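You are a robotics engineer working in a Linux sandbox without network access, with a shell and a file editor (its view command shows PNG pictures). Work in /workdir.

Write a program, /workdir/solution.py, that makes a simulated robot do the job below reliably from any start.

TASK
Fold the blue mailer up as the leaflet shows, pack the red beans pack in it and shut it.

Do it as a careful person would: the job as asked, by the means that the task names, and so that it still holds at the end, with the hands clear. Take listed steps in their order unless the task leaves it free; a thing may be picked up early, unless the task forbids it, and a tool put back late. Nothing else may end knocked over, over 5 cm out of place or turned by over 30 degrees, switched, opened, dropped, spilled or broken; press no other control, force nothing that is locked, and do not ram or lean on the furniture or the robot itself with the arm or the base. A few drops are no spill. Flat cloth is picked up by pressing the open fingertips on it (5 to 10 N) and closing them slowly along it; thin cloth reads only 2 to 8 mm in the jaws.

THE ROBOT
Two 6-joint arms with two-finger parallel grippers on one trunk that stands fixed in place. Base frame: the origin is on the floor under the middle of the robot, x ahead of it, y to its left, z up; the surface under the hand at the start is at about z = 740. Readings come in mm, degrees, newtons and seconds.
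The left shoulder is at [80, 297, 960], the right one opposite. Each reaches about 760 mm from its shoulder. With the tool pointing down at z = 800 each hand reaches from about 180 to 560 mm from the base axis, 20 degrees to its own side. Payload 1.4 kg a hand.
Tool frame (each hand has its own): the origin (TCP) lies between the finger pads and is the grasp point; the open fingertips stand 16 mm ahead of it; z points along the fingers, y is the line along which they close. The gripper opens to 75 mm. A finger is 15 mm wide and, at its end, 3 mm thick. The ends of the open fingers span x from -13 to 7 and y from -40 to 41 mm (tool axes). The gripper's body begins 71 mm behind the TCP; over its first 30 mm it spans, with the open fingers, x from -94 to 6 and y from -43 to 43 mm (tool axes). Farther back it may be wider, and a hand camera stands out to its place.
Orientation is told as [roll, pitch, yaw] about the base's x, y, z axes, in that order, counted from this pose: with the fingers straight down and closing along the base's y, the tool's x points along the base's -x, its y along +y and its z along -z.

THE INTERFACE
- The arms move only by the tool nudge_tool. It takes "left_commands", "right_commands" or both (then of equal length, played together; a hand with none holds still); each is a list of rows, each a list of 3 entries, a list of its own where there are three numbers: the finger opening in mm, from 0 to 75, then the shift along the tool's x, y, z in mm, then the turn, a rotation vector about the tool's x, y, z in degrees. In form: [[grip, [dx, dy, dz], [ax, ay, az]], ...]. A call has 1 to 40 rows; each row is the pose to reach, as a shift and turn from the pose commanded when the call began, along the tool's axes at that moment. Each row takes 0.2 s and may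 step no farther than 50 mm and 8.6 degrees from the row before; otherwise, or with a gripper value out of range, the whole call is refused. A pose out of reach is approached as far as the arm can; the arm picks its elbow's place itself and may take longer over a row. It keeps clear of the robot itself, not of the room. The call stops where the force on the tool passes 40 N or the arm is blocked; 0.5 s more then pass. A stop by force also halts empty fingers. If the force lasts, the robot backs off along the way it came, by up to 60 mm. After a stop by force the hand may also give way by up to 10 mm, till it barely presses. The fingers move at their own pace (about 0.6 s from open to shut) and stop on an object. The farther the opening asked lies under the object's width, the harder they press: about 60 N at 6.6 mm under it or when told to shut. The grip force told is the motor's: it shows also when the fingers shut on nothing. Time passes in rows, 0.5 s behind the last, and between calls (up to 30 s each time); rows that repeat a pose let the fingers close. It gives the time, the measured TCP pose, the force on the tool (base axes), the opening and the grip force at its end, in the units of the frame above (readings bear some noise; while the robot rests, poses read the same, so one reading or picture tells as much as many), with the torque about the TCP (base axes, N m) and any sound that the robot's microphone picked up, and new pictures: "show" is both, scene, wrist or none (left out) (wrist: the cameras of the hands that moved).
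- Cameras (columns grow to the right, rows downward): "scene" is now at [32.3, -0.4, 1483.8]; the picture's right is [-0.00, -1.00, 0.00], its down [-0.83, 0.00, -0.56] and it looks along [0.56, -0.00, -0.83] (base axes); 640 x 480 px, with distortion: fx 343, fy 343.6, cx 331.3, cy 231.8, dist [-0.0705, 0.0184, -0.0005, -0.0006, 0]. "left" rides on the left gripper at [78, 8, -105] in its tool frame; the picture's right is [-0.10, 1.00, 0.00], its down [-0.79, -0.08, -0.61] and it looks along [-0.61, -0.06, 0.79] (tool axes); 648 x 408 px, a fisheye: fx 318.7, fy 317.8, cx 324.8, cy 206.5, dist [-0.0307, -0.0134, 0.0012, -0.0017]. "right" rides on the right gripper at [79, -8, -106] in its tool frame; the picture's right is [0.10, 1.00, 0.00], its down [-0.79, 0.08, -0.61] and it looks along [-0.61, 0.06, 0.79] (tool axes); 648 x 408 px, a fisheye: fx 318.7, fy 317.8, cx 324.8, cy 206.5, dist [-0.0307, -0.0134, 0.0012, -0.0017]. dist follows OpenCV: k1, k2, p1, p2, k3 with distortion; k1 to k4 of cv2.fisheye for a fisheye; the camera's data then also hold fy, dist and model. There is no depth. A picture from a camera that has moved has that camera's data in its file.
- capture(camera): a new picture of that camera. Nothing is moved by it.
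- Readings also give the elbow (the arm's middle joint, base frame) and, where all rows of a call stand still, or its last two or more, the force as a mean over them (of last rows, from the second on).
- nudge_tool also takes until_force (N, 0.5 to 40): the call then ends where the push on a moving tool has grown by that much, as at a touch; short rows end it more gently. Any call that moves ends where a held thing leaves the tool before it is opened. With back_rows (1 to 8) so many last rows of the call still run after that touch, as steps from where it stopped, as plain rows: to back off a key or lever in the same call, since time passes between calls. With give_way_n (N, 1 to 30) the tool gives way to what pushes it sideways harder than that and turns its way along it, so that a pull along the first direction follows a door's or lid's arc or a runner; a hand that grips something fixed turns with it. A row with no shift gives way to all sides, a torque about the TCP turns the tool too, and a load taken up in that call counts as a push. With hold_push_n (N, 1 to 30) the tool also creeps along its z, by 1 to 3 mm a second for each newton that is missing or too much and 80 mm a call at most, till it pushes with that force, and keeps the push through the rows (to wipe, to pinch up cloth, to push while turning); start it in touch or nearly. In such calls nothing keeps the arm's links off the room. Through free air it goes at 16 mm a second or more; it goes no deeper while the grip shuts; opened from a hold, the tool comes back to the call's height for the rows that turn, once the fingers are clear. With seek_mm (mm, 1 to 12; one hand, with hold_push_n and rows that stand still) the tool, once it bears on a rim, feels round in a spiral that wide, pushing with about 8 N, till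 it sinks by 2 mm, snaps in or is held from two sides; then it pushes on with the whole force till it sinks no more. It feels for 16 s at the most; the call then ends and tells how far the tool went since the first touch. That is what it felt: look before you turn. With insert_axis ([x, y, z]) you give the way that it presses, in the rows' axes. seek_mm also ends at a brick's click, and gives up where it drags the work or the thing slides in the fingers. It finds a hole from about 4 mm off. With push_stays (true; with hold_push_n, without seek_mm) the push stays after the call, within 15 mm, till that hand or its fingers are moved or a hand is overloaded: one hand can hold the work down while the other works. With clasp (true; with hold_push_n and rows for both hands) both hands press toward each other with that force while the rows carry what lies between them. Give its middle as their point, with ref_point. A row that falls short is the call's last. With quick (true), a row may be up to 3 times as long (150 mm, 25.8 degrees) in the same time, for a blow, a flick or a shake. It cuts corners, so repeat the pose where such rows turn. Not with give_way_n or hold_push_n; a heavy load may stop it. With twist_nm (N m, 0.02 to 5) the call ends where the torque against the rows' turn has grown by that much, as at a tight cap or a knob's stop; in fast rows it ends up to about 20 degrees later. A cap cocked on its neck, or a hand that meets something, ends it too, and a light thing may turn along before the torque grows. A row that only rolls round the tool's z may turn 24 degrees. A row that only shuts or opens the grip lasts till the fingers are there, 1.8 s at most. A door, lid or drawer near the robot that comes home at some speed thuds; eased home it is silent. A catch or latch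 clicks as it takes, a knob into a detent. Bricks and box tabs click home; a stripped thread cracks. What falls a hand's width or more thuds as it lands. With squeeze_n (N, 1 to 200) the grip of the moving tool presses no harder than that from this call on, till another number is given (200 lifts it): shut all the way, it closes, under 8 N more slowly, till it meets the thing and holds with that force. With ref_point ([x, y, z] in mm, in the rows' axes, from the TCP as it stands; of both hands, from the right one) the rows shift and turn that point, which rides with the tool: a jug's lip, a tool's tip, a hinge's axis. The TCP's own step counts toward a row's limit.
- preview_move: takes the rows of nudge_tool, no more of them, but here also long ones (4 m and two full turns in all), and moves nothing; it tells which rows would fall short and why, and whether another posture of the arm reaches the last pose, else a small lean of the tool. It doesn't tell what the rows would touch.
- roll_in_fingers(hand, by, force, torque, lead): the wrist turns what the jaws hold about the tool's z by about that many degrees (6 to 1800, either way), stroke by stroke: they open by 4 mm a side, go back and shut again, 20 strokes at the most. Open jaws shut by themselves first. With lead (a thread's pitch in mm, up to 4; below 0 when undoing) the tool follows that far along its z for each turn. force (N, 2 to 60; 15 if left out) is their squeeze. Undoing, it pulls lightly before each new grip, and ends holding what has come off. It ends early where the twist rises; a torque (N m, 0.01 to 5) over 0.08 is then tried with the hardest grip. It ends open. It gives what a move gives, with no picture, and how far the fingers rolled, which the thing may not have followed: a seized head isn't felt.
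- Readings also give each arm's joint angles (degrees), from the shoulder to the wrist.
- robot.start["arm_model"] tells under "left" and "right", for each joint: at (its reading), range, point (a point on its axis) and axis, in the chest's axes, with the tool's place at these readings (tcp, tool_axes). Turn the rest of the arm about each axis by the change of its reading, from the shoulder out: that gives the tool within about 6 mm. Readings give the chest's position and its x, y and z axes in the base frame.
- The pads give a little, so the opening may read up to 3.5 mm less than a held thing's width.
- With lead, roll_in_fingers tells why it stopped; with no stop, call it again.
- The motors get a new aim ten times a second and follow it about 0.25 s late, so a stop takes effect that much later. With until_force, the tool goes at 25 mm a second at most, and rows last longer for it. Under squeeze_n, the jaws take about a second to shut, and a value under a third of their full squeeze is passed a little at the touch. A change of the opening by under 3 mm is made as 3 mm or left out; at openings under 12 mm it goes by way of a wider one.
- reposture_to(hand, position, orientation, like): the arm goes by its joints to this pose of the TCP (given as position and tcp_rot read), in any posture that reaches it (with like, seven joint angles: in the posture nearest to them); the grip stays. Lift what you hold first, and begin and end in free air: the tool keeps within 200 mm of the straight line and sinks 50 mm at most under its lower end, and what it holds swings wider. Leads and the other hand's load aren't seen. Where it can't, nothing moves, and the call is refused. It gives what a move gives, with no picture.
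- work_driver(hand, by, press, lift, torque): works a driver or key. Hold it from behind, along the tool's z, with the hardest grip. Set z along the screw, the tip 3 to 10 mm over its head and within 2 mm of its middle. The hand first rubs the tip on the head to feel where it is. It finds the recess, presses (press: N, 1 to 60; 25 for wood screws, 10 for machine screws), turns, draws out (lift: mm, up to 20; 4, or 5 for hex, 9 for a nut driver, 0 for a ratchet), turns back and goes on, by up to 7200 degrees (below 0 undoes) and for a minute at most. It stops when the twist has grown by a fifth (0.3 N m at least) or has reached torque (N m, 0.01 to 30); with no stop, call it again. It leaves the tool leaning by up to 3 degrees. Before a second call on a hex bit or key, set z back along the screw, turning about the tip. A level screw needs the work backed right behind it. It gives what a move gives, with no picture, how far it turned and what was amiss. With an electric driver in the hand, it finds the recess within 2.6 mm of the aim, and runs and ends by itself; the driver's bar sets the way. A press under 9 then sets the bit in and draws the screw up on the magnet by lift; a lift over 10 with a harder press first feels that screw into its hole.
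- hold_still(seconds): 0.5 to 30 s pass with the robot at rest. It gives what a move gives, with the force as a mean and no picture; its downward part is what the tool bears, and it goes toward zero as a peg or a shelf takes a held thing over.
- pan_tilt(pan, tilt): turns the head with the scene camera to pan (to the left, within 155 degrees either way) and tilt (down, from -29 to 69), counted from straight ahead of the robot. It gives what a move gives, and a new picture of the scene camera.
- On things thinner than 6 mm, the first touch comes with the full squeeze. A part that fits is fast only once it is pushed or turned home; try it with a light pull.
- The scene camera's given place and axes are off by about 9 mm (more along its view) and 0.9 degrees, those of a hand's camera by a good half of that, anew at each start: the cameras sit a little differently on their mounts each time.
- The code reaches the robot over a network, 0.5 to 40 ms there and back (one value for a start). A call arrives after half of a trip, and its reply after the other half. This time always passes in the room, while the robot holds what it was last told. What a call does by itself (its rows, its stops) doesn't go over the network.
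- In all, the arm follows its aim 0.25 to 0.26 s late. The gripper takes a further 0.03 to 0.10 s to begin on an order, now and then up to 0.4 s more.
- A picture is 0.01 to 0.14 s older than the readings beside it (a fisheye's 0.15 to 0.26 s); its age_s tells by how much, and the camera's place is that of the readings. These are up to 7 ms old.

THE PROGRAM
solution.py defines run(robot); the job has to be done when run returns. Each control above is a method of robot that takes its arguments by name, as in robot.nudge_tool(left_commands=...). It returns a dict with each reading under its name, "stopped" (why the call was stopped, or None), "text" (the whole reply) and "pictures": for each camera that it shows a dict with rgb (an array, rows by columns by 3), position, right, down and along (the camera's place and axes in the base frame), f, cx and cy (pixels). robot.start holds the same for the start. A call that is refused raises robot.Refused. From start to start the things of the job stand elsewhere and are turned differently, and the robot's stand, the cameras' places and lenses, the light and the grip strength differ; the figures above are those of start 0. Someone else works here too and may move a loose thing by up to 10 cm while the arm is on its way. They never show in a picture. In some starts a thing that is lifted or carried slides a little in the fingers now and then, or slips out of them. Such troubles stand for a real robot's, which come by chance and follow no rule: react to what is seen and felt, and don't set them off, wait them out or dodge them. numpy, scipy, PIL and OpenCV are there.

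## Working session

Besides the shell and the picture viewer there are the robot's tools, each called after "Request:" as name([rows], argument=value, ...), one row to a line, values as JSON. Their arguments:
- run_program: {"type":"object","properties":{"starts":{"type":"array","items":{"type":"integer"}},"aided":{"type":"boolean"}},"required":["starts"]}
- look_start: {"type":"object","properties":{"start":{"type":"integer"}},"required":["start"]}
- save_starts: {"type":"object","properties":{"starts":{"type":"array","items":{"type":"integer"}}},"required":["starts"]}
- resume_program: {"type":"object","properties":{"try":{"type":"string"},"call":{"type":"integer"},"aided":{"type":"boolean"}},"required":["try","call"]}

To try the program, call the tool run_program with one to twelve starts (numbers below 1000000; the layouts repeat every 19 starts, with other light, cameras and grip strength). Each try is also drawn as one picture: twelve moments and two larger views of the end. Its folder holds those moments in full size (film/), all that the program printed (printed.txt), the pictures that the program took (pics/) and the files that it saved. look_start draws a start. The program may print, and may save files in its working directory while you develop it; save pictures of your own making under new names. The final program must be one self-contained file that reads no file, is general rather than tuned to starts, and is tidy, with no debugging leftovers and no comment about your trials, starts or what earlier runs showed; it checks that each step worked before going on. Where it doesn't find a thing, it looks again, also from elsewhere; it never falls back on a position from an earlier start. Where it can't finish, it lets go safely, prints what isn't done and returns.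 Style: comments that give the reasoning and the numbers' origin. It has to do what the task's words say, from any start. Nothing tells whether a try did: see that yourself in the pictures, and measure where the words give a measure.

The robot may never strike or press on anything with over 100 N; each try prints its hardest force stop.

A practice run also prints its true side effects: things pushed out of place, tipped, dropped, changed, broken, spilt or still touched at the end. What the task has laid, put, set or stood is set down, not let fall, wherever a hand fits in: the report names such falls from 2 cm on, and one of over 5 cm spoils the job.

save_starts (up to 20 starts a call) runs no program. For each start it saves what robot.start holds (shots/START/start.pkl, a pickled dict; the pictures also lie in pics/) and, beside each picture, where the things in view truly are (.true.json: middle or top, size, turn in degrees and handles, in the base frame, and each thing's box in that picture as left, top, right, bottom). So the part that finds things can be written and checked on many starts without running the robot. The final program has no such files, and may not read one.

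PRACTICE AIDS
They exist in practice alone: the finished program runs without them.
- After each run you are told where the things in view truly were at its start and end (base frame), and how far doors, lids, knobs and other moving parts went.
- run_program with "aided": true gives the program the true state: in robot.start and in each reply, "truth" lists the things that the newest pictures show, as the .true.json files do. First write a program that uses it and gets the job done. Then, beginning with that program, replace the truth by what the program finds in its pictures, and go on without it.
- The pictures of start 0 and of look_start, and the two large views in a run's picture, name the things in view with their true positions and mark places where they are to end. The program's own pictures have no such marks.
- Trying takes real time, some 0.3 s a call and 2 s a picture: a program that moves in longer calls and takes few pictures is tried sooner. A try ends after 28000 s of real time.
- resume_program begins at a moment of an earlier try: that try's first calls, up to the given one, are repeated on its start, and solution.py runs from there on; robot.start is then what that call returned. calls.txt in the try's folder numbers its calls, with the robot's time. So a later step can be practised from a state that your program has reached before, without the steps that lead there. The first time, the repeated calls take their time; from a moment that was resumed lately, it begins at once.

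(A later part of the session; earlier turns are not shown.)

```bash
cd /workdir/dev && cat src/p5_job.py src/p6_walls.py
```

```text
# ------------------------------------------------------------------------------------------------------------- the job

MIRROR = np.diag([1., -1, 1, 1])
# Where the work is done: between the beam in front of the robot and the limit of its wrists, to about 10 mm.
FLAT_PLACE, BOX_PLACE = lying(332, 54, 0), lying(379, 55, 0)


def posture(p, turn=0, lean=(0, 0)):
    """A left hand's fingertips at p. At turn 0 the jaws close along y and the camera is toward the robot; at 90 they
    close along x and the camera is outward. lean tips the hand's top toward +x and +y."""
    return T(Rotation.from_rotvec((-lean[1], lean[0], 0), degrees=True).as_matrix() @ rz(-turn) @ DOWN, p)


def waypoint(frame, hand, p, turn=0, lean=(0, 0), opening=0, pad=0, force=NO_FORCE, on=EYE):
    """A waypoint from a hand's own coordinates in a frame. With pad 1 or -1, p is the tip of the finger that is
    outward or inward at turn 0. on places the posture within the frame."""
    M = on @ posture(p, turn, lean) @ T(p=(0, -pad * opening / 2, 0))
    return (frame @ (M if hand == 'left' else MIRROR @ M @ MIRROR), opening,
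            frame[:3, :3] @ (np.array(force, float) * (1, SIDE[hand], 1)))


def pressing(way, newtons, above):
    """Come down on a waypoint from above and press there."""
    return [raised(way, above), raised(way, 6)] + [(way[0], way[1], np.array([0, 0, -f])) for f in (2, newtons)]


class Job:
    """The robot, and what is known of the mailer: its frame and the angles of its creases."""

    def __init__(self, robot):
        self.calibration = Calibration()
        self.arms = Arms(robot, self.calibration)
        self.move = self.arms.move
        self.frame, self.fold = EYE, {}

    def at(self, hand, *posture_, **details):
        return waypoint(self.frame, hand, *posture_, **details)

    def own(self, hand, force):
        return self.at(hand, NO_FORCE, force=force)[2]

    def hold(self, hand, *posture_, newtons, above):
        return pressing(self.at(hand, *posture_), newtons, above)

    def lift_off(self, hand, distance=100):
        """Stop pushing and draw back along the fingers, through the room that they take up already."""
        pose, opening, _ = self.arms.way(hand)
        return [(pose @ T(p=(0, 0, -d)), opening, NO_FORCE) for d in (0, distance)]

    def home(self, hand):
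        """Beside the mailer, clear of it, with the hand's camera on it."""
        return [self.at(hand, (-25, 190, 155), 75, (-12, 10), 75)]

    def aside(self, hand):
        """High up, and out of the head camera's way."""
        return [waypoint(lying(0, 0, 0), hand, (270, 420, 210), 0, (0, 0), 75)]


# ------------------------------------------------------------------------------- getting to know the arms and the blank

# Postures like those of the work, from which a hand's camera sees the blank. The first ones keep well above the table,
# since the hands may then be some centimetres off.
FIRST_VIEWS = [((-50, 170, 140), 45, (-15, 15), 75), ((-40, 130, 120), 0, (10, 15), 75),
               ((10, 220, 120), 0, (5, 38), 75), ((40, 170, 120), 90, (0, 10), 75)]
CLOSE_VIEWS = [((-40, 150, 50), -15, (0, 25), 75), ((-10, 220, 50), 10, (-15, 5), 50),
               ((-20, 130, 70), 90, (-15, 30), 25), ((70, 130, 90), 110, (5, 0), 25)]


def scan(job):
    """Find the flat blank with the head camera, the hands out of its way."""
    for pan, tilt in ((8, 62), (35, 55), (-20, 55), (8, 40)):
        job.move({hand: job.aside(hand) for hand in HANDS})
        job.arms.call('pan_tilt', pan=pan, tilt=tilt)
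        shot, = job.arms.shots()
        if note_blank(job, shot):
            return
    raise Trouble("the flat mailer isn't to be seen")


def note_blank(job, shot):
    """Take the flat blank's place from a picture of the head camera."""
    calibration = job.calibration
    rough = find_blank(shot, calibration.camera(shot))
    if rough is None:
        return False
    calibration.places.append(place_of(rough))
    found = calibration.add(shot)
    job.frame = calibration.blank()
    return found


def survey(job, views):
    """Look at the blank from several postures of both hands, which tells how the arms and cameras truly stand."""
    calibration = job.calibration
    for _ in range(3):
        before, earlier = job.frame, len(calibration.sightings)
        x, y, _ = place_of(job.frame)
        for view in views:
            # A blank that lies far out is seen from as near as the hands come with ease.
            centres = {hand: lying(np.clip(x, 310, 360), s * np.clip(s * y, -140, 90), 0) for hand, s in SIDE.items()}
            job.move({hand: [waypoint(centres[hand], hand, *view)] for hand in HANDS}, rest=2, show='wrist')
            for shot in job.arms.shots():
                calibration.add(shot)
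        job.frame = calibration.blank()
        job.move({hand: job.lift_off(hand, 40) + job.aside(hand) for hand in HANDS}, show='scene')
        before, later = job.frame, len(calibration.sightings)
        if not note_blank(job, job.arms.shots()[0]):
            scan(job)
        if (gap(before, job.frame) < (3, 1)).all() and later - earlier >= len(views):
            return
        del calibration.sightings[earlier:later]  # the blank was moved meanwhile
        calibration.solve()
        job.frame = calibration.blank()
    raise Trouble("the hands' cameras don't find the mailer")


# Where a hand may press, and how it leans: one of these is in its reach all the way and clear of the robot's beam.
SLIDE_SPOTS = [(20, 130, 0, 10), (20, 130, -10, 20), (20, 200, -10, 20), (20, 200, -15, 35), (20, 200, -20, 45),
               (85, 125, 0, 10), (85, 125, -10, 25), (85, 125, -15, 40), (175, 120, -10, 25), (175, 120, -20, 40)]


def slide(job, target):
    """Press two fingertips on the flat blank and draw it toward a place."""
    move = place_of(target) - place_of(job.frame)
    move[2] = np.clip((move[2] + 180) % 360 - 180, -40, 40)
    end = lying(*(place_of(job.frame) + move))
    ways = {}
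    for hand in HANDS:
        options = []
        for x, y, *lean in SLIDE_SPOTS:
            start, goal = (app(frame, (x, SIDE[hand] * y, CARD)) for frame in (job.frame, end))
            first = waypoint(T(p=start), hand, NO_FORCE, 45, lean)
            # The fingers hold the card (friction 0.65) better than the table does (0.35, which the pull has to make up for).
            pull = 9 * (.45 * (goal - start) / max(np.linalg.norm(goal - start), 8) - (0, 0, 1))
            option = [(first[0], 0, pull), (T(p=goal - start) @ first[0], 0, pull)]
            least = min(map(job.arms.arm[hand].room, option + [raised(forceless(first), 80)]))
            options.append((min(least, 12, (start[0] - 270) / 2), option))
        ways[hand] = max(options, key=lambda o: o[0])[1]
    job.move({hand: [raised(forceless(w[0]), 80)] for hand, w in ways.items()})
    job.move({hand: pressing(forceless(w[0]), 9, 30) for hand, w in ways.items()})
    job.move(ways, step=14, rest=1)
    for _ in range(2):
        lags = {hand: job.arms.lag(hand) - job.arms.way(hand)[0][:3, 3] + ways[hand][1][0][:3, 3] for hand in HANDS}
        if max(np.linalg.norm(lag[:2]) for lag in lags.values()) > 4:
            job.move({hand: [(T(p=lag * (1, 1, 0)) @ job.arms.way(hand)[0], 0, ways[hand][1][2])]
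                      for hand, lag in lags.items()}, rest=1)
    job.move({hand: [(job.arms.way(hand)[0], 0, w[1][2] * k) for k in (.6, .3, 0)] + job.lift_off(hand, 80)[1:]
              for hand, w in ways.items()})


def bring_blank(job):
    for _ in range(6):
        if (abs(place_of(inv(FLAT_PLACE) @ job.frame)) < (8, 14, 4)).all():
            return
        slide(job, FLAT_PLACE)
        job.move({hand: job.aside(hand) for hand in HANDS}, show='scene')
        if not note_blank(job, job.arms.shots()[0]):
            scan(job)
    raise Trouble("the flat mailer doesn't slide to where both hands reach it")


# ------------------------------------------------------------------------------------------------------------ the pack

GRIP_HEIGHT = 16.  # of the fingertips over the pack's bottom: high enough for the fingers to clear the mailer's walls
PACK_WEIGHT = np.array([0, 0, 2.5])  # 8 oz, by its label


def see_pack(job):
    """Find the pack on the table: with the head camera, else from above with the right hand's."""
    job.move({hand: job.aside(hand) for hand in HANDS})
    for spot in (None, (300, 150), (380, 280), (260, 330), (300, 0)):
        if spot:
            job.move({'right': [waypoint(lying(0, 0, 0), 'right', (*spot, 230), 0, (0, 10), 75)]}, rest=2)
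        shot = job.arms.capture('right' if spot else 'scene')
        found = find_pack(shot, job.calibration.camera(shot))
        if found:
            return found
    raise Trouble("the pack isn't to be seen")


def choose_grip(job, pack, goals, upright):
    """How the right hand takes the pack so that it can also set it down at one of the goals: the pose of the
    fingertips in the pack's frame, and that goal. upright is the weight given to keeping the hand so."""
    arm, options = job.arms.arm['right'], []
    for turn in (0, 180):
        for along in range(-40, 41, 8):
            for across in (0, -6, 6):  # the pads bear a little slant
                grip = posture((np.sign(along) * max(abs(along) - 16, 0) / 2, 0, GRIP_HEIGHT), turn, (along, across))
                for goal in goals:
                    least = min(arm.room((T(p=(0, 0, z)) @ frame @ grip, 0, NO_FORCE))
                                for frame, z in ((pack, 0), (pack, 70), (goal, 0), (goal, 80)))
                    options.append((min(least, 10) - abs(along) * (.08 + upright) - abs(across) / 2, grip, goal))
    return max(options, key=lambda o: o[0])[1:]


def take_pack(job, pack, size, goals, upright):
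    """Grip the pack across its width, after a look from close above. Gives the grip, the goal and the pack's pose."""
    for _ in range(4):
        grip, goal = choose_grip(job, pack, goals, upright)
        way = (pack @ grip, 75, NO_FORCE)
        job.move({'right': [raised(way, 70)]}, rest=2, show='wrist')
        shot, = job.arms.shots()
        before, (pack, size) = pack, find_pack(shot, job.calibration.camera(shot)) or see_pack(job)
        if (pack[:3, 0] @ before[:3, 0]) < 0:
            pack = pack @ T(rz(180))
        if (gap(before, pack) < (10, 6)).all() and np.linalg.norm(job.arms.tips('right')[:2, 3] - way[0][:2, 3]) < 15:
            break
    way = (pack @ grip, 75, NO_FORCE)
    job.move({'right': [raised(way, 40), way]}, rest=1)
    if abs(job.arms.jaws('right', 0, 12) - size[1] + 1) > 4:  # a light carton: a few times its weight, no more
        job.arms.jaws('right', 75)
        job.move({'right': [raised(way, 70)]})
        raise Trouble('the fingers missed the pack')
    return grip, goal, pack


def park_pack(job):
    """Set the pack down behind the right flap's place: clear of the blank and the hands, and easy to take again."""
    goals = [lying(510, -220, turn) for turn in (0, 180)]
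    for _ in range(4):
        pack, size = see_pack(job)
        if any((gap(pack, goal) < (25, 15)).all() for goal in goals):
            return
        try:
            grip, goal, pack = take_pack(job, pack, size, goals, 0)
        except Trouble:
            continue
        # Carried just off the table, so that it can't fall if it slips.
        carried = [(T(p=(0, 0, 9)) @ frame @ grip, 0, PACK_WEIGHT) for frame in (pack, goal)]
        down = (goal @ grip, 0, NO_FORCE)
        job.move({'right': carried + [down]}, step=25, rest=1)
        job.arms.jaws('right', 75)
        job.move({'right': [raised(opened(down, 75), 80)]})
        job.arms.resync()
    raise Trouble("the pack can't be put out of the way")


def load_pack(job):
    """Carry the pack over the side wall and set it down on the mailer's floor."""
    goals = [job.frame @ T(rz(turn), (-3, 0, CARD)) for turn in (90, -90)]
    grip, goal, pack = take_pack(job, *see_pack(job), goals, .25)
    width = job.arms.opening('right')

    def over(frame, height, x=0, y=0):
        return T(p=job.frame[:3, :3] @ (x, y, height)) @ frame @ grip, 0, PACK_WEIGHT

    job.move({'right': [over(pack, 10), over(pack, 84), over(goal, 86, -22, -110), over(goal, 82, -5)]})
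    down = goal @ grip
    job.move({'right': [over(goal, 32), over(goal, 4), (down, 0, -PACK_WEIGHT / 2)]}, step=20, rest=1)
    job.arms.jaws('right', width + 8)
    job.move({'right': [(over(goal, z, x)[0], width + 8, NO_FORCE) for z, x in ((42, 0), (82, -7))]})


def prepare(job):
    """Get to know the arms, and bring the blank to where both hands reach all of it."""
    scan(job)
    survey(job, FIRST_VIEWS)
    park_pack(job)
    bring_blank(job)
    survey(job, CLOSE_VIEWS)


# --------------------------------------------------------------------------------------------- the front and back walls
# A crease first resists with about 2 N m a metre, breaks at 15 to 20 degrees and then springs back to about 0.6 of
# the angle that it was held at. So every fold that is to stand upright is first bent to about 150 degrees and held.

FRONT, BACK = -1, 1


def by_wall(side, angle, up, y, out):
    """A point by the front or back wall at an angle: up along it from its crease, and out from it."""
    c, s = cs(angle)
    return np.array([side * (WALL_X + up * c + out * s), y, MID + up * s - out * c])


def wall_force(side, angle, newtons):
    c, s = cs(angle)
    return newtons * np.array([-side * s, 0, c])


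def on_flap(x, crease, angle, reach, z=.5):
    """A point of a side flap that is turned by an angle about a crease at (y, z) = (crease, z)."""
    c, s = cs(angle)
    return np.array([x, crease + reach * c, z + reach * s])


def flap_force(angle, along, across):
    """A force on such a flap: along it toward the crease, and across it in the way that it turns."""
    c, s = cs(angle)
    return np.array([0, -along * c - across * s, across * c - along * s])


def slant(angle):
    """The direction that leans outward from upright by an angle."""
    return np.array([0, *cs(angle)[::-1]])


def pinch(job, hand, squeeze):
    """Shut the fingers on a panel, and make sure that it is between them."""
    width = job.arms.jaws(hand, 0, squeeze)
    if not 1 < width < CARD + 3:
        raise Trouble('the fingers missed the card')


def settle(job, hand, most):
    """Push harder or less till the fingertips are at their waypoint."""
    for _ in range(4):
        pose, opening, force = job.arms.way(hand)
        lag = job.arms.lag(hand) @ unit(force)
        if abs(lag) < 1.5:
            return
        job.move({hand: [(pose, opening, unit(force) * np.clip(np.linalg.norm(force) + .4 * lag, .3, most))]}, rest=1)


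def curl(job, hand):
    """Break the last crease of a flat side flap. One fingertip presses against the cut edge and takes it up by
    friction, while the other bears on the card by that crease; else the one 7 mm behind it may yield instead.
    The tips lean so that their lower corners lead, or they would ride over the edge."""
    def way(angle, tilt, force=NO_FORCE, out=0, z=.5):
        crease = T(p=(0, INNER_Y - 1, MID))
        return job.at(hand, (0, END_Y + out, z), 8, (7, tilt), 56, 1, force, crease @ T(rx(angle)) @ inv(crease))

    holder = OTHER[hand]
    job.move({holder: job.hold(holder, (0, 85, 5), 0, (0, 30), newtons=25, above=70),
              hand: [way(0, 11, out=8, z=90), way(0, 11, out=8, z=30)]})
    job.move({hand: [way(0, 11, out=7, z=8), way(0, 11, (0, 0, -1), 6)]
              + [way(0, 11, force) for force in ((0, -1, -3), (0, -6, -5), (0, -8, -3))]}, step=8)
    job.move({hand: [way(a, 2, flap_force(a, 8, -3)) for a in (0, 4, 8, 14, 20, 27, 34, 40)]}, step=8, rest=4)
    job.move({hand: [way(32, 5, flap_force(32, 5, -1)), way(22, 10, out=3), way(15, 15, out=12), way(5, 15, out=14, z=70)]})


def tilted(angle):
    """The floor's pose when it is turned up about the back wall's crease."""
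    return inv(panel_frames({'back': angle})['back'])


def tilt_floor(job):
    """No finger gets under the front wall as it lies. So stand the end of the left flap up as a handle, and turn the
    floor up by it while the back wall is held down; the crease then keeps the front edge off the table."""
    def pusher(angle):
        lean = lerp(angle, (50, 90), (15, 0))
        p = on_flap(0, 164 + angle / 64, angle, 64.5, MID) - lerp(angle, (25, 90), (15, 26)) * slant(lean)
        return job.at('left', p, 0, (lerp(angle, (25, 90), (4, -18)), lean), lerp(angle, (60, 90), (40, 24)), 1,
                      flap_force(angle, lerp(angle, (25, 50, 90), (1.5, 2.5, 0)), lerp(angle, (25, 50), (0, 1.5))))

    def handle(angle, effort=1.):
        force = effort * min(angle / 15, 1) * tilted(angle)[:3, :3] @ (1, 0, 2)
        return job.at('left', (0, 164, 40), 0, (-18, 0), force=force, on=tilted(angle))

    job.move({'left': [job.at('left', (0, 240, z), 0, (4, 15), 40, 1) for z in (90, 30)],
              'right': job.hold('right', (72, 25, 5), 70, (10, 35), newtons=25, above=60)})
    job.move({'left': [job.at('left', (0, 233, 7), 0, (4, 15), 40, 1), *map(pusher, range(20, 91, 7)),
                       opened(handle(0), 24)]})
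    pinch(job, 'left', 35)
    job.move({'left': [handle(a) for a in (5, 10, 15, 22, 29, 35)]}, rest=3)
    job.move({'left': [handle(25, .5), handle(17, 0)]})
    job.arms.jaws('left', 50)
    job.move({'left': [raised(job.arms.way('left'), 45)]})


def on_front(job, floor, angle, opening=0, down=0, up=34, y=33):
    """The left hand's fingers about the front wall, with the floor tilted by an angle."""
    panel = tilted(floor) @ panel_frames({'front': angle})['front']
    return job.at('left', NO_FORCE, 90, (0, 38), opening, force=(0, 0, -down),
                  on=panel @ T(ry(-90), (-WALL_X - up, y, MID)))


def fold_front(job):
    """Get a finger under the lifted front edge, raise it till the wall can be pinched, and fold it over while the
    floor is laid down again."""
    def under_edge(angle, along=0, across=0, out=0):
        (c, s), lean, length = cs(angle), lerp(angle, (10, 22, 65), (-1, -9, -25)), WALL_X + 116.7
        p = (WALL_X - (length + out) * c, 33, .5 + length * s) - lerp(angle, (15, 65), (15, 28)) * ry(lean)[:, 2]
        return job.at('left', NO_FORCE, 90, (0, lerp(angle, (0, 55), (5, 38))), lerp(angle, (22, 51), (72, 40)), -1,
                      (along * c + across * s, 0, across * c - along * s), T(ry(lean), p))

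    job.move({'left': [job.at('left', (-70, 150, 135), 45, (-5, 10), 72), raised(under_edge(10, out=10), 85),
                       under_edge(10, out=10)]})
    job.move({'left': [under_edge(a, lerp(a, (12, 22, 40, 65), (0, 3.5, 2, 0)), lerp(a, (15, 30), (0, 2)))
                       for a in (10, 16, 22, 30, 37, 44, 51, 58, 65)]})
    job.move({'left': [on_front(job, 65, 0)]}, squeeze_n=45)
    pinch(job, 'left', 45)
    job.move({'right': job.lift_off('right', 70) + job.home('right')})
    # It is drawn back meanwhile, so that the lid rises clear of whatever stands behind it.
    job.move({'left': [(T(p=(-15, 0, 0)) @ pose, 0, force) for pose, _, force in
                       (on_front(job, floor, angle, 0, min(angle / 10, 3)) for floor, angle in
                        ((62, 3), (58, 10), (50, 22), (40, 35), (30, 50), (20, 65), (10, 80), (0, 90)))]})
    job.move({'left': [on_front(job, 0, angle, 0, 6) for angle in (100, 110, 120, 130)]})
    job.move({'left': [on_front(job, 0, angle, 0, 6) for angle in (115, 100, 87, 75)]})


def back_pusher(job, angle, effort=1.):
    """The right hand behind the lid. It slides toward the wall as that goes over, or the lid's crease would yield."""
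    p = by_wall(BACK, angle, lerp(angle, (95, 125, 145), (190, 130, 84)), 55, lerp(angle, (40, 90, 130), (20, 10, 4)))
    return job.at('right', p, 0, (lerp(angle, (60, 120), (-25, 0)), lerp(angle, (80, 130), (62, 45))),
                  force=wall_force(BACK, angle, effort * lerp(angle, (22, 35, 100, 130, 150), (0, 1.2, 1.2, 2, 3.5))))


def front_pusher(job, angle, effort=1.):
    return job.at('right', by_wall(FRONT, angle, 50, 45, lerp(angle, (60, 90, 150), (9, 4, 2.5))), 90,
                  (lerp(angle, (55, 90), (-6, -14)), 12),
                  force=wall_force(FRONT, angle, effort * lerp(angle, (65, 95, 135, 150), (0, 3, 3.5, 5.5))))


def under_lid(job):
    """The right hand goes under the lid, which stands off the table while the left one holds the floor down."""
    job.move({'right': [job.at('right', (212, 185, 110), 0, (-25, 50)), job.at('right', (232, 115, 40), 0, (-25, 62)),
                        job.at('right', (232, 55, 40), 0, (-25, 62)), back_pusher(job, 24)]})
    job.move({'left': [on_front(job, 0, 75)]})
    job.arms.jaws('left', 36)
    job.move({'left': [on_front(job, 0, 75, 36, up=90), job.at('left', (-30, 130, 100), 45, (0, 30), 10)]})


def hold_flap(job):
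    job.move({'left': job.hold('left', (15, 152, 5), 0, (0, 30), newtons=25, above=70)})


def overbend_back(job):
    job.move({'right': [back_pusher(job, angle) for angle in (*range(25, 136, 10), 143, 150)]})
    settle(job, 'right', 8)
    job.arms.wait(11)  # the crease creeps for about so long
    job.move({'right': [back_pusher(job, angle, lerp(angle, (90, 150), (0, 1))) for angle in range(140, 69, -11)]
              + [job.at('right', (110, 170, 190), 0, (-20, 55)), job.at('right', (-20, 215, 170), 45, (-10, 25))]})


def overbend_front(job):
    job.move({'right': [job.at('right', (-85, 110, 120), 90, (-6, 12)), raised(front_pusher(job, 55), 45),
                        front_pusher(job, 55)]})
    job.move({'right': [front_pusher(job, angle) for angle in (68, 80, 92, 104, 116, 128, 138, 148)]})
    settle(job, 'right', 10)
    job.arms.wait(11)
    job.move({'right': [front_pusher(job, angle, lerp(angle, (90, 150), (0, 1))) for angle in range(135, 69, -13)]
              + [raised(front_pusher(job, 70, 0), 45), job.at('right', (-70, 130, 130), 70, (-14, 12))]})


def shift(job, target):
    """Draw the mailer to a place by its front wall."""
    job.move({'left': [on_front(job, 0, 87, 36, up=100, y=20), on_front(job, 0, 87, 36, y=20)]})
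    pinch(job, 'left', 35)
    job.frame = target
    job.move({'left': [on_front(job, 0, 87, down=1, y=20)]}, step=20, rest=1)
    job.arms.jaws('left', 36)
    job.move({'left': [on_front(job, 0, 87, 36, up=100, y=20)]})
```

```bash
cd /workdir/dev && cat src/p7_sides.py src/p8_lid.py hooks.py; cat tr.sh dry2.py pics.py new.py
```

```text
# --------------------------------------------------------------------------------------------- the ears and the sides

def by_ear(side, angle, reach, out, z):
    """A point beside an ear of an upright wall, and the direction that folds it in."""
    c, s = cs(angle)
    normal = np.array([side * c, s, 0])
    return np.array([side * WALL_X, EAR_Y, z]) + reach * np.array([-side * s, c, 0]) + out * normal, -normal


def path_at(table, angle):
    """The row of a table (first column: an angle) for an angle, interpolated."""
    return [lerp(angle, np.array(table)[:, 0], column) for column in np.array(table).T[1:]]


# How a fingertip takes an ear round. It climbs while the ear swings to the middle and comes down again beyond it,
# which keeps the wall upright; else the ear's lower edge would jam on the flap.
#             angle reach out   z  turn    lean   force
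EAR_PATH = {
    BACK: [(-20, 36, 7, 18, -15, -2, 45, 0), (20, 36, 7, 20, -15, -12, 45, 2.6), (55, 38, 7, 26, -5, -27, 43, 1.4),
           (75, 42, 7, 30, 45, -33, 38, 1), (95, 38, 6, 32, 90, -24, 36, .9), (125, 34, 5, 24, 90, -21, 34, .8),
           (160, 34, 3, 14, 90, -23, 31, .8)],
    FRONT: [(-20, 41, 4, 14, 90, -18, 16, 0), (0, 41, 4, 14, 90, -18, 16, 0), (15, 42, 6, 16, 90, -18, 22, 2.2),
            (30, 42, 9, 23, 90, -15, 31, 1.5), (45, 41, 9, 29, 90, -12, 37, 1), (60, 39, 9, 34, 90, -8, 40, 1),
            (90, 35, 8, 38, 90, -3, 40, .8), (120, 33, 10, 28, 90, 0, 36, .8), (140, 32, 9, 21, 90, 3, 36, .8),
            (162, 30, 7, 14, 90, 5, 36, .8)]}


def ear_pusher(job, hand, side, angle, effort=1., highest=99):
    reach, out, z, turn, *lean, newtons = path_at(EAR_PATH[side], angle)
    p, inward = by_ear(side, angle, reach, out, min(z, highest))
    return job.at(hand, p, turn, lean, force=effort * newtons * inward)


def hold_floor(job, hand, spot):
    """Press on the floor between the walls. Each spot keeps this hand clear of the other's work."""
    p, turn, lean = {'wide': ((0, 62, 5), 90, (-6, 31)), 'narrow': ((-23, 48, 5), 0, (-16, 6)),
                     'middle': ((2, 28, 5), 90, (-9, 31))}[spot]
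    return job.hold(hand, p, turn, lean, newtons=25, above=85)


def fold_back_ear(job, hand):
    job.move({hand: [job.at(hand, (20, 190, 110), 10, (-5, 35)), job.at(hand, (78, 180, 70), -15, (-2, 45)),
                     job.at(hand, (78, 150, 35), -15, (-2, 45))]
              + [ear_pusher(job, hand, BACK, a) for a in (-20, -5, 10, 25, 40, 55, 65, 75, 85, 95, 110, 125, 140, 160)]})
    job.arms.wait(3)
    job.move({hand: [ear_pusher(job, hand, BACK, a, effort, 16) for a, effort in ((140, .6), (125, .3), (110, 0), (95, 0))]
              + [job.at(hand, (18, 130, 25), 90, (-18, 36)), job.at(hand, (-15, 150, 70), 90, (-10, 28))]})


def fold_front_ear(job, hand):
    job.move({hand: [raised(ear_pusher(job, hand, FRONT, -20), 54)]
              + [ear_pusher(job, hand, FRONT, a) for a in (-20, 0, 8, 15, 22, 30, 45, 60, 75, 90, 105, 120, 140, 152, 162)]})
    job.arms.wait(4)
    job.move({hand: [ear_pusher(job, hand, FRONT, a, effort, 16) for a, effort in ((140, .6), (120, .3), (100, 0), (80, 0))]
              + [job.at(hand, (-20, 140, 90), 90, (-5, 30))]})


def right_back_wall(job, hand):
    """Folding an ear drags its wall open a little; a touch brings it back upright."""
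    def way(angle, newtons):
        return job.at(hand, by_wall(BACK, angle, 115, 78, 7), 0, (6, 45), force=wall_force(BACK, angle, newtons))

    job.move({hand: [job.at(hand, (60, 215, 130), 0, (0, 40)), job.at(hand, (125, 170, 110), 0, (2, 45)),
                     way(62, 0), way(72, 0), way(82, .6), way(92, 1.2)]}, rest=2)
    job.move({hand: [way(85, .5), way(75, 0), way(62, 0), job.at(hand, (120, 175, 110), 0, (2, 45)),
                     job.at(hand, (20, 200, 120), 20, (0, 35))]})


def right_front_wall(job, hand):
    def way(angle, newtons):
        return job.at(hand, by_wall(FRONT, angle, 50, 80, 5), 90, (-8, 30), force=wall_force(FRONT, angle, newtons))

    above = job.at(hand, (-75, 120, 100), 90, (-8, 28))
    job.move({hand: [above, way(62, 0), way(78, 0), way(85, 1), way(93, 2)]}, rest=2)
    job.move({hand: [way(85, .5), way(75, 0), way(62, 0), above, job.at(hand, (-40, 200, 110), 30, (-8, 25))]})


def roll_flap(job, hand, start):
    """Roll the curled end of a flap right over onto the rest, so that it keeps a hook of about 100 degrees.
    While the end rises the finger overhangs it and presses it toward its crease, or the flap's root would yield."""
    def way(angle, effort=1.):
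        lean, z = lerp(angle, (15, 45, 75, 105, 135), (28, 14, 2, 2, 24)), MID + angle / 60
        if angle < 106:
            p = on_flap(-20, 170, angle, 61.5, z) - lerp(angle, (10, 20, 45, 105), (11, 15, 14, 21)) * slant(lean - 18)
        else:
            p = on_flap(-20, 167, angle, lerp(angle, (105, 150), (41, 44)), z) - flap_force(angle, 0, 3.5)
        force = flap_force(angle, lerp(angle, (10, 20, 45, 75, 105, 130), (0, 3, 3, 2, 1, 0)),
                           lerp(angle, (10, 25, 75, 120, 165, 178), (0, 2.5, 2.8, 2, 1.5, 6)))
        return job.at(hand, p, 0, (lerp(angle, (25, 90), (-5, -17)), lean), force=effort * force)

    beside = (T(p=job.own(hand, (0, 12, 0))) @ way(start - 2)[0], 0, NO_FORCE)
    job.move({hand: [raised(beside, 60 if start > 30 else 20)]}, rest=2)
    job.move({hand: [beside] + [way(a) for a in (12, 20, 27, 36, 46, 56, 66, 76, 90, 105) if a >= start]})
    job.move({hand: [way(a) for a in (120, 135, 150, 165, 178)]}, rest=12)
    job.move({hand: [way(165, .8), way(145, .5), way(125, .2), way(110, 0), job.at(hand, (-15, 175, 55), 0, (-12, 15)),
                     job.at(hand, (-10, 195, 80), 0, (-5, 20)), job.at(hand, (-10, 210, 110), 0, (-5, 25))]})


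def stand_flap(job, hand, length=70.5):
    """Stand the hooked flap up: lift its nose by friction, get a pad under it and push it upright."""
    def nose(angle, force, out=0, z=0):
        return job.at(hand, on_flap(-34, OUTER_Y, angle, length + out, z + .5), -8,
                      (lerp(angle, (5, 30), (-9, -17)), lerp(angle, (5, 35), (16, 26))),
                      lerp(angle, (2, 28), (40, 66)), 1, force)

    def lift(angle):
        return flap_force(angle, 6, lerp(angle, (0, 18, 35), (0, 3.3, 2)))

    def under(angle, out=0):
        lean = lerp(angle, (45, 88), (45, 25))
        if angle < 45:
            p = on_flap(-16, OUTER_Y, angle, length + out) - 12 * slant(lean)
        else:
            p = on_flap(-16, OUTER_Y, angle, lerp(angle, (45, 88), (58, 53)), MID) - flap_force(angle, 0, MID)
        force = flap_force(angle, lerp(angle, (10, 20, 45), (0, .7, 0)), lerp(angle, (10, 20), (0, 1.3)))
        return job.at(hand, NO_FORCE, 0, (-19, 0), lerp(angle, (10, 25), (70, 73)), 1, force, T(rx(-lean), p))

    job.move({hand: [nose(0, NO_FORCE, 31, 80), nose(0, NO_FORCE, 19, 45), nose(0, NO_FORCE, 11, 20)]})
    job.move({hand: [nose(0, NO_FORCE, 9, 7), nose(0, (0, 0, -1), 7, .9)]
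              + [nose(0, force, 0, .9) for force in ((0, -1, -3), (0, -6, -4), (0, -6, -1))]
              + [nose(a, lift(a)) for a in (2, 5, 10, 15, 20, 27, 34)]}, step=9, rest=2)
    job.move({hand: [nose(25, lift(25) / 2), nose(16, NO_FORCE, 3), nose(12, NO_FORCE, 12), under(11, 12)]})
    job.move({hand: [under(a) for a in (11, 18, 26, 35, 45, 55, 66, 77, 88)]})


def astride_side(job, hand, inner, outer, force, x=20, lean=-41):
    """The jaws over a side wall, with the tips of the inner and the outer finger at these (y, z)."""
    (y, z), (dy, dz) = np.add(inner, outer) / 2, np.subtract(outer, inner)
    return job.at(hand, NO_FORCE, 0, (lean, 0), np.hypot(dy, dz), 0, force,
                  T(rx(np.degrees(np.arctan2(dz, dy))), (x, y, z)))


def lock_flap(job, hand):
    """Close the jaws round the hooked flap, which takes its end down inside the ears, and press its ridge with the
    palm till both tabs click into the floor's slots. The hand leans far back, so that the palm reaches the ridge."""
    def way(z, opening, newtons, out=0):
        return job.at(hand, (20, EAR_Y + out, z), 0, (-41, 0), opening, 0, (.2 * newtons, 0, -newtons))

    job.move({hand: [astride_side(job, hand, (54, 80), (100, 55), (0, -1, 0), -16, -19),
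                     astride_side(job, hand, (54, 82), (100, 54), (1, -1, 0), -4, -33),
                     astride_side(job, hand, (54, 82), (100, 54), (1, -1, 0))]}, rest=1)
    job.move({hand: [astride_side(job, hand, *row) for row in (
        ((56, 62), (100, 46), (0, -.5, -.5)), ((60, 50), (100, 39), (0, 0, -1)), ((66, 38), (100, 32), (0, 0, -1.5)),
        ((72, 27), (100, 25), (0, -.5, -1.5)))]}, step=7, rest=1)
    arms, holder = job.arms, OTHER[hand]
    # The closing jaws centre the wall between them, so the mailer has to be free to follow.
    job.move({hand: [way(22, 18, 1, -4)]}, rest=1)
    job.move({holder: job.lift_off(holder) + job.home(holder)})
    arms.clicks, arms.arm[hand].contact = 0, PALM
    # The tabs meet the slots when the wall is as thick as its three layers and their play.
    for opening in (9.8, 9.2, 10.3):
        job.move({hand: [way(21, 18, 1)]}, rest=1)
        arms.jaws(hand, opening)
        for newtons in range(4, 33, 4):
            if arms.clicks < 2 and abs(arms.opening(hand) - opening) < 1:
                job.move({hand: [way(13, opening, newtons)]}, rest=2)
        if arms.clicks >= 2:
            break
        job.move({hand: [way(21, opening, 1)]})
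    arms.jaws(hand, 26)
    job.move({hand: [way(16, 26, 0)]})
    arms.arm[hand].contact = TIP
    job.move({hand: [way(30, 30, 0), job.at(hand, (5, 95, 80), 0, (-35, 0), 30),
                     job.at(hand, (-20, 160, 120), 10, (-25, 10), 30)]})


# ------------------------------------------------------------------------------------------------------------- the lid

def on_lid(job, hand, opening, out=0, down=0):
    """The fingers about the upright lid, reaching in over its upper edge."""
    return job.at(hand, (WALL_X + MID, 42, 150) + out * slant(45), 90, (0, 45), opening, 0, (0, 0, -down))


#            angle reach out  z   turn    lean   force
WING_PATH = [(-20, 38, 7, 112, -15, -2, 50, 0), (20, 38, 7, 112, -15, -12, 50, 4), (55, 40, 7, 114, -5, -27, 48, 2.6),
             (75, 42, 7, 116, 45, -33, 46, 2), (95, 42, 6, 118, 90, -24, 48, 1.8), (125, 40, 5, 118, 90, -21, 50, 1.8),
             (160, 40, 3, 118, 90, -23, 50, 1.8)]


def fold_wing(job, hand):
    """One hand holds the lid while the other takes a wing round and holds it bent."""
    def way(angle, effort=1.):
        reach, out, z, turn, *lean, newtons = path_at(WING_PATH, angle)
        p, inward = by_ear(BACK, angle, reach, out, z)
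        return job.at(hand, p + (MID, WING_Y - EAR_Y, 0), turn, lean, force=effort * newtons * inward)

    holder = OTHER[hand]
    job.move({holder: [on_lid(job, holder, 40, 110), on_lid(job, holder, 40)],
              hand: [job.at(hand, (70, 215, 150), 0, (-2, 45)), way(-25)]})
    pinch(job, holder, 45)
    job.move({holder: [on_lid(job, holder, 0, down=8)]})
    job.move({hand: [way(a) for a in (-5, 10, 25, 40, 55, 65, 75, 85, 95, 110, 125, 140, 152)]})
    job.arms.wait(5)
    job.move({hand: [way(135, .6), way(115, .3), way(95, 0), way(80, 0)]})
    job.move({holder: [on_lid(job, holder, 0)]})
    job.arms.jaws(holder, 40)
    job.move({holder: [on_lid(job, holder, 40, 110), job.at(holder, (20, 200, 220), 60, (-10, 30), 40)],
              hand: [job.at(hand, (10, 180, 160), 70, (-10, 35)), job.at(hand, (20, 210, 200), 60, (-10, 30))]})


def lid_frames(lid, tuck=0):
    frames = panel_frames({'back': 90, 'lid': lid, 'tuck': tuck})
    return frames['lid'], frames['tuck']


def hold_ridge(job):
    """The left hand presses on the left side wall, clear of the lid and its wing."""
    return ([job.at('left', (0, 170, 140), 10, (-15, 40))]
            + job.hold('left', (0, 96.5, 67), 0, (-15, 48), newtons=14, above=35))


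def fold_tuck(job):
    """Pinch the tuck flap and turn it down, taking the lid back a little so that the wrist can follow."""
    def way(lid, tuck, opening=0, down=0, up=27, y=30):
        return job.at('right', NO_FORCE, 90, (0, 40), opening, force=(0, 0, -down),
                      on=lid_frames(lid, tuck)[1] @ T(ry(90), (TUCK_X + up, y, MID)))

    job.move({'right': [way(-1, 0, 40, up=90, y=85), way(-1, 0, 40)], 'left': hold_ridge(job)})
    pinch(job, 'right', 50)
    job.move({'right': [way(*angles, down=3) for angles in
                        ((0, 0), (0, 12), (0, 25), (0, 45), (-6, 65), (-14, 82), (-22, 97))]})
    job.arms.wait(8)
    job.move({'right': [way(-14, 82, down=3), way(-6, 65, down=1), way(0, 52)]})
    job.arms.jaws('right', 30)
    job.move({'right': [way(0, 52, 30, up=75, y=70)]})


def astride_lid(job, far, near, force=NO_FORCE):
    """The right hand's jaws with their tips at these points in the mailer's middle plane."""
    dx, _, dz = np.subtract(far, near)
    return job.at('right', NO_FORCE, 90, (0, 25), np.hypot(dx, dz), 0, force,
                  T(ry(np.degrees(np.arctan2(-dz, dx))), np.add(far, near) / 2))


def shut_lid(job):
    """With one finger on the lid and one on the tuck flap, bend the flap past square and bring the lid down, so that
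    the flap enters behind the front wall. Then press the lid home."""
    def corner(lid, tuck, on_tuck, on_top, off=0):
        top, flap = lid_frames(lid, tuck)
        force = flap[:3, 2] * lerp(tuck, (55, 75), (0, 2.8)) + top[:3, 2] * lerp(lid, (5, 20, 40, 70), (0, 3, 2, 2.5))
        return astride_lid(job, app(top, (TUCK_X - on_top, 0, -1 - off)), app(flap, (TUCK_X + on_tuck, 0, -1 - off)), force)

    def press(lid, newtons):
        far = app(lid_frames(lid)[0], (TUCK_X - 26, 0, -1))
        return astride_lid(job, far, far - 52 * ry(-lerp(lid, (68, 85), (18, 0)))[:, 0], (0, 0, -newtons))

    job.move({'right': [astride_lid(job, (62, 0, 225), (15, 0, 225)), corner(0, 50, 42, -32, 4)]})
    job.move({'right': [corner(*row) for row in ((3, 60, 42, -22), (5, 75, 41, -10), (6, 92, 39, 3), (8, 112, 36, 12))]})
    job.move({'right': [corner(*row) for row in ((20, 113, 34, 16), (32, 113, 33, 20), (44, 113, 32, 24))]})
    job.move({'right': [corner(*row) for row in ((54, 113, 31, 26), (62, 112, 30, 26), (68, 108, 29, 26))]})
    job.move({'right': [press(68, 2)]}, rest=2)
    job.move({'right': [press(76, 3), press(84, 4), press(90, 5)]}, rest=1)
    job.move({'right': [press(91, 14)]}, rest=3)
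    job.arms.wait(10)
    job.move({'right': [press(91, 0), raised(press(90, 0), 60)]})


# ---- development only
import pickle, time, sys
np.set_printoptions(suppress=True, precision=1, linewidth=200)
LOG, SEEN, TRUTH, T0 = [], {}, {}, time.time()
def things(r): return {t['name'].replace('blue mailer ', ''): t for t in r.get('truth', [])}
SHORT = {'front wall': 'front', 'back wall': 'back', 'lid': 'lid', 'tuck flap': 'tuck'}
for _h in HANDS: SHORT.update({_h + ' front ear': _h + ' front ear', _h + ' back ear': _h + ' back ear', _h + ' lid wing': _h + ' wing', _h + ' outer wall': _h + ' outer', _h + ' wall top': _h + ' top', _h + ' inner wall': _h + ' inner'})
def true_place(r):
    m = things(r).get('blue mailer'); return None if m is None else np.array([*m['centre'][:2], m['yaw'] + 90.])
def true_fold(r): return {SHORT[k]: v['now'] for k, v in things(r).items() if k in SHORT and 'now' in v}
def changes(r):
    m = things(r).get('blue mailer'); out = ''
    if m and SEEN.get('M') != (m['centre'], m['yaw'], m['tilt']): SEEN['M'] = (m['centre'], m['yaw'], m['tilt']); out = 'M(%d %d %d)%d t%d ' % (*m['centre'], m['yaw'] + 90, m['tilt'])
    m = things(r).get('red beans pack')
    if m and SEEN.get('P') != (m['centre'], m['yaw'], m['tilt']): SEEN['P'] = (m['centre'], m['yaw'], m['tilt']); out += 'P(%d %d %d)%d t%d ' % (*m['centre'], m['yaw'], m['tilt'])
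    for k, v in sorted(true_fold(r).items()):
        TRUTH[k] = v
        if abs(v - SEEN.get(k, 0)) > 1.4: SEEN[k] = v; out += '%s=%d ' % (''.join(w[0] for w in k.split()) if ' ' in k else k, round(v))
    return out
OUT = open('trace.txt', 'w')
def say(*a): print(*a, file=OUT, flush=True)
_call = Arms.call
def _logged(self, name, **kw):
    r = _call(self, name, **kw); f = sys._getframe(1); tags = []
    while f and f.f_code.co_name not in ('run', 'work'):
        if f.f_code.co_name not in ('play', 'move', 'wait', 'capture', 'wrapped'): tags.append('%s:%d' % (f.f_code.co_name, f.f_lineno) if not tags else f.f_code.co_name)
        f = f.f_back
    n = len(LOG) + 1 + FIRST; job = JOB[0]; R = job.frame[:3, :3].T; v = lambda x: '(%s)' % ' '.join('%.0f' % a for a in x)
    hands = ' '.join('%s%s e%s F%s g%.1f' % (h[0], v((inv(job.frame) @ self.tips(h))[:3, 3] * (1, SIDE[h], 1)), v(-R @ self.lag(h) * (1, SIDE[h], 1)), v(R @ r[h + '_ft_force'] * (1, SIDE[h], 1)), r[h + '_opening']) for h in HANDS if h + '_commands' in kw)
    extra = ' '.join(l[:90] for l in r['text'].split('\n') if 'short by' in l or 'heard' in l) + (' STOP ' + r['stopped'][:90] if r['stopped'] else '')
    say(n, '%.0f' % r['clock'], '<'.join(tags[:2]), name[:4] if name != 'nudge_tool' else '', hands, '|', changes(r), extra)
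    d = {k: x for k, x in r.items() if k not in ('text', 'arm_model', 'pictures')}
    d.update(n=n, tag='<'.join(tags), moved=[h for h in HANDS if h + '_commands' in kw], pictures={c: {**p, 'rgb': cv2.imencode('.png', p['rgb'])[1]} for c, p in r['pictures'].items()}, state=state(job)); LOG.append(d)
    return r
Arms.call = _logged
def state(job):
    c = job.calibration; cp = lambda d: {k: np.array(x) for k, x in d.items()}
    return pickle.loads(pickle.dumps(dict(job={k: x for k, x in vars(job).items() if k not in ('calibration', 'arms', 'move')}, joints=cp(c.joints), shoulders=cp(c.shoulders), mounts=cp(c.mounts), places=[p.copy() for p in c.places], arm={h: {k: x for k, x in vars(a).items() if k != 'calibration'} for h, a in job.arms.arm.items()})))
JOB, FIRST = [], 0
_init = Job.__init__
def _made(self, robot):
    global FIRST
    _init(self, robot); JOB[:] = [self]
    if RESUME:
        FIRST, s = pickle.loads(RESUME); vars(self).update(s['job']); c = self.calibration; c.joints.update(s['joints']); c.shoulders.update(s['shoulders']); c.mounts.update(s['mounts']); c.places = s['places']
        for h in HANDS: a = self.arms.arm[h]; vars(a).update(s['arm'][h]); a.command = fk(h, a.bent(a.way) + FRICTION * a.direction)
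Job.__init__ = _made
def run(robot):
    try: work(robot)
    except Trouble as e: print('TROUBLE', e); say('TROUBLE', e); JOB[0].arms.capture('scene')
    finally: pickle.dump(LOG, open('log.pkl', 'wb')); print('real %.0f' % (time.time() - T0))
#!/bin/sh
# tr.sh run start from-pattern [to-pattern]
sed -n "/$3/,/${4:-NOTHING}/p" /workdir/runs/$(printf %03d $1)_start$2/trace.txt | grep -v "survey\|see_pack\|scan\|go_home\|^LOOK" | sed 's/<[a-z_]*//; s/ g0\.[0-9]//g; s/:[0-9]* / /; s/  */ /g; s/STOP stopped in//' | cut -c1-${W:-150}
# dry run of solution.py: reach, other arm, beam, table.  dry2.py x y yaw "code"
import geo, sys, numpy as np, pickle, os
from caps import iksep
os.chdir('/tmp'); ns = {}; exec(open('/workdir/solution.py').read(), ns); globals().update({k: v for k, v in ns.items() if not k.startswith('__')})
class Fake:
    clock = 0; Refused = KeyError
    start = pickle.load(open('/workdir/shots/18/start.pkl', 'rb'))
def call(self, name, **kw):
    Fake.clock += .5 + kw.get('seconds', 0) + .2 * len(kw.get('left_commands', kw.get('right_commands', []))); self.clicks += 1
    self.reading = {**self.reading, 'text': '', 'stopped': None, 'pictures': {}}; return self.reading
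Arms.call = call; Arms.lag = lambda s, h: np.zeros(3); Arms.opening = lambda s, h: 2.3; Arms.tips = lambda s, h: s.way(h)[0]; ns['RESUME'] = None
rec = []; _step = Arm.step_to
def step(self, way):
    c = _step(self, way); self.now = (c, way[1]); f = sys._getframe(1)
    while f.f_code.co_name in ('move', '<listcomp>', '<dictcomp>', 'jaws', 'pinch', 'settle'): f = f.f_back
    o = job.arms.arm[OTHER[self.hand]]; rec.append((f.f_code.co_name, self.hand, way, c, getattr(o, 'now', (o.command, 75)), self.room(way), job.frame, dict(job.fold))); return c
Arm.step_to = step
job = Job(Fake()); job.frame = lying(*map(float, sys.argv[1:4]))
ns['look'] = lambda job, home=True: home and ns['go_home'](job)
ns['see_pack'] = lambda job: (lying(500, -215, 0), PACK)
for h in HANDS: a = job.arms.arm[h]; a.way = job.home(h)[0]; a.command = a.way[0] @ T(p=-TIP)
ns['job'] = job
try: exec(sys.argv[4], ns)
except Trouble as e: import traceback; print(traceback.format_exc()[-700:])
print('sim %.0f' % Fake.clock); groups = []
for r in rec:
    if not groups or groups[-1][0][0] != r[0]: groups.append([])
    groups[-1].append(r)
for G in groups:
  for h in HANDS:
    rs = [r for r in G if r[1] == h]
    if not rs: continue
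    sep = [iksep(r[3], r[2][1], *r[4])[0] if h == 'left' else iksep(*r[4], r[3], r[2][1])[0] for r in rs]; beam = []; tab = []
    for r in rs:
        S = np.vstack([geo.surf(p) for p in geo.hand_parts(h, r[3] @ T(p=TIP), r[2][1]).values()]); beam.append(min(np.max([S[:, 0] - 150, 787 - S[:, 2], S[:, 2] - 850], 0).min(), np.maximum(np.hypot(S[:, 0] - 60, S[:, 1] - 300 * SIDE[h]) - 58, S[:, 2] - 1010).min()))
        tab.append(min(app(p[0], p[1][2])[:, 2].min() for k, p in geo.hand_parts(h, r[2][0], r[2][1]).items() if k[:3] != 'tip') - 740)
    J = [r[5] for r in rs]; bad = min(J) < 5 or min(sep) < 22 or min(beam) < 20 or min(tab) < 5
    if bad or len(sys.argv) > 5: print('%s %s n%d J%.0f@%d other %.0f@%d beam %.0f@%d table %.0f@%d' % (G[0][0], h[0], len(rs), *[v for a in (J, sep, beam, tab) for v in (min(a), np.argmin(a))]))
# pics.py run start n:cam[:crop] ...
exec(open('/workdir/dev/new.py').read())
L={d['n']:d for d in pickle.load(open('/workdir/runs/%03d_start%s/log.pkl'%(int(sys.argv[1]),sys.argv[2]),'rb'))}
ims=[];lab=[]
for a in sys.argv[3:]:
    n,c=a.split(':')[:2]; c={'l':'left','r':'right','s':'scene'}[c]; im=cv2.imdecode(L[int(n)]['pictures'][c]['rgb'],1)
    if c=='scene': im=cv2.resize(im[110:314,190:514],None,fx=2,fy=2,interpolation=cv2.INTER_CUBIC)
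    ims.append(im); lab.append(a)
sheet(ims,min(len(ims),2 if len(ims)==4 else 3),labels=lab)
import sys, json, pickle, glob, time, os
from PIL import Image
for f in sorted(glob.glob('/workdir/dev/src/p[0-9]*.py')): exec(compile(open(f).read(), f, 'exec'))
np.set_printoptions(suppress=True, precision=1, linewidth=200)
def sheet(ims, cols, out='/workdir/dev/v.png', labels=None):
    h = max(i.shape[0] for i in ims); w = max(i.shape[1] for i in ims); n = (len(ims) + cols - 1) // cols
    W = np.zeros((h * n, w * cols, 3), np.uint8)
    for i, im in enumerate(ims):
        im = np.ascontiguousarray(im).astype(np.uint8).copy()
        if labels is not None: cv2.putText(im, str(labels[i]), (3, 14), 0, .5, (255, 0, 255), 1, cv2.LINE_AA)
        W[h * (i // cols):h * (i // cols) + im.shape[0], w * (i % cols):w * (i % cols) + im.shape[1]] = im
    Image.fromarray(W).save(out)
def rundir(n): return glob.glob('/workdir/runs/%03d_*' % n)[0]
def load(n): return pickle.load(open(rundir(n) + '/log.pkl', 'rb'))
def things(r): return {t['name'].replace('blue mailer ', ''): t for t in r.get('truth', [])}
```

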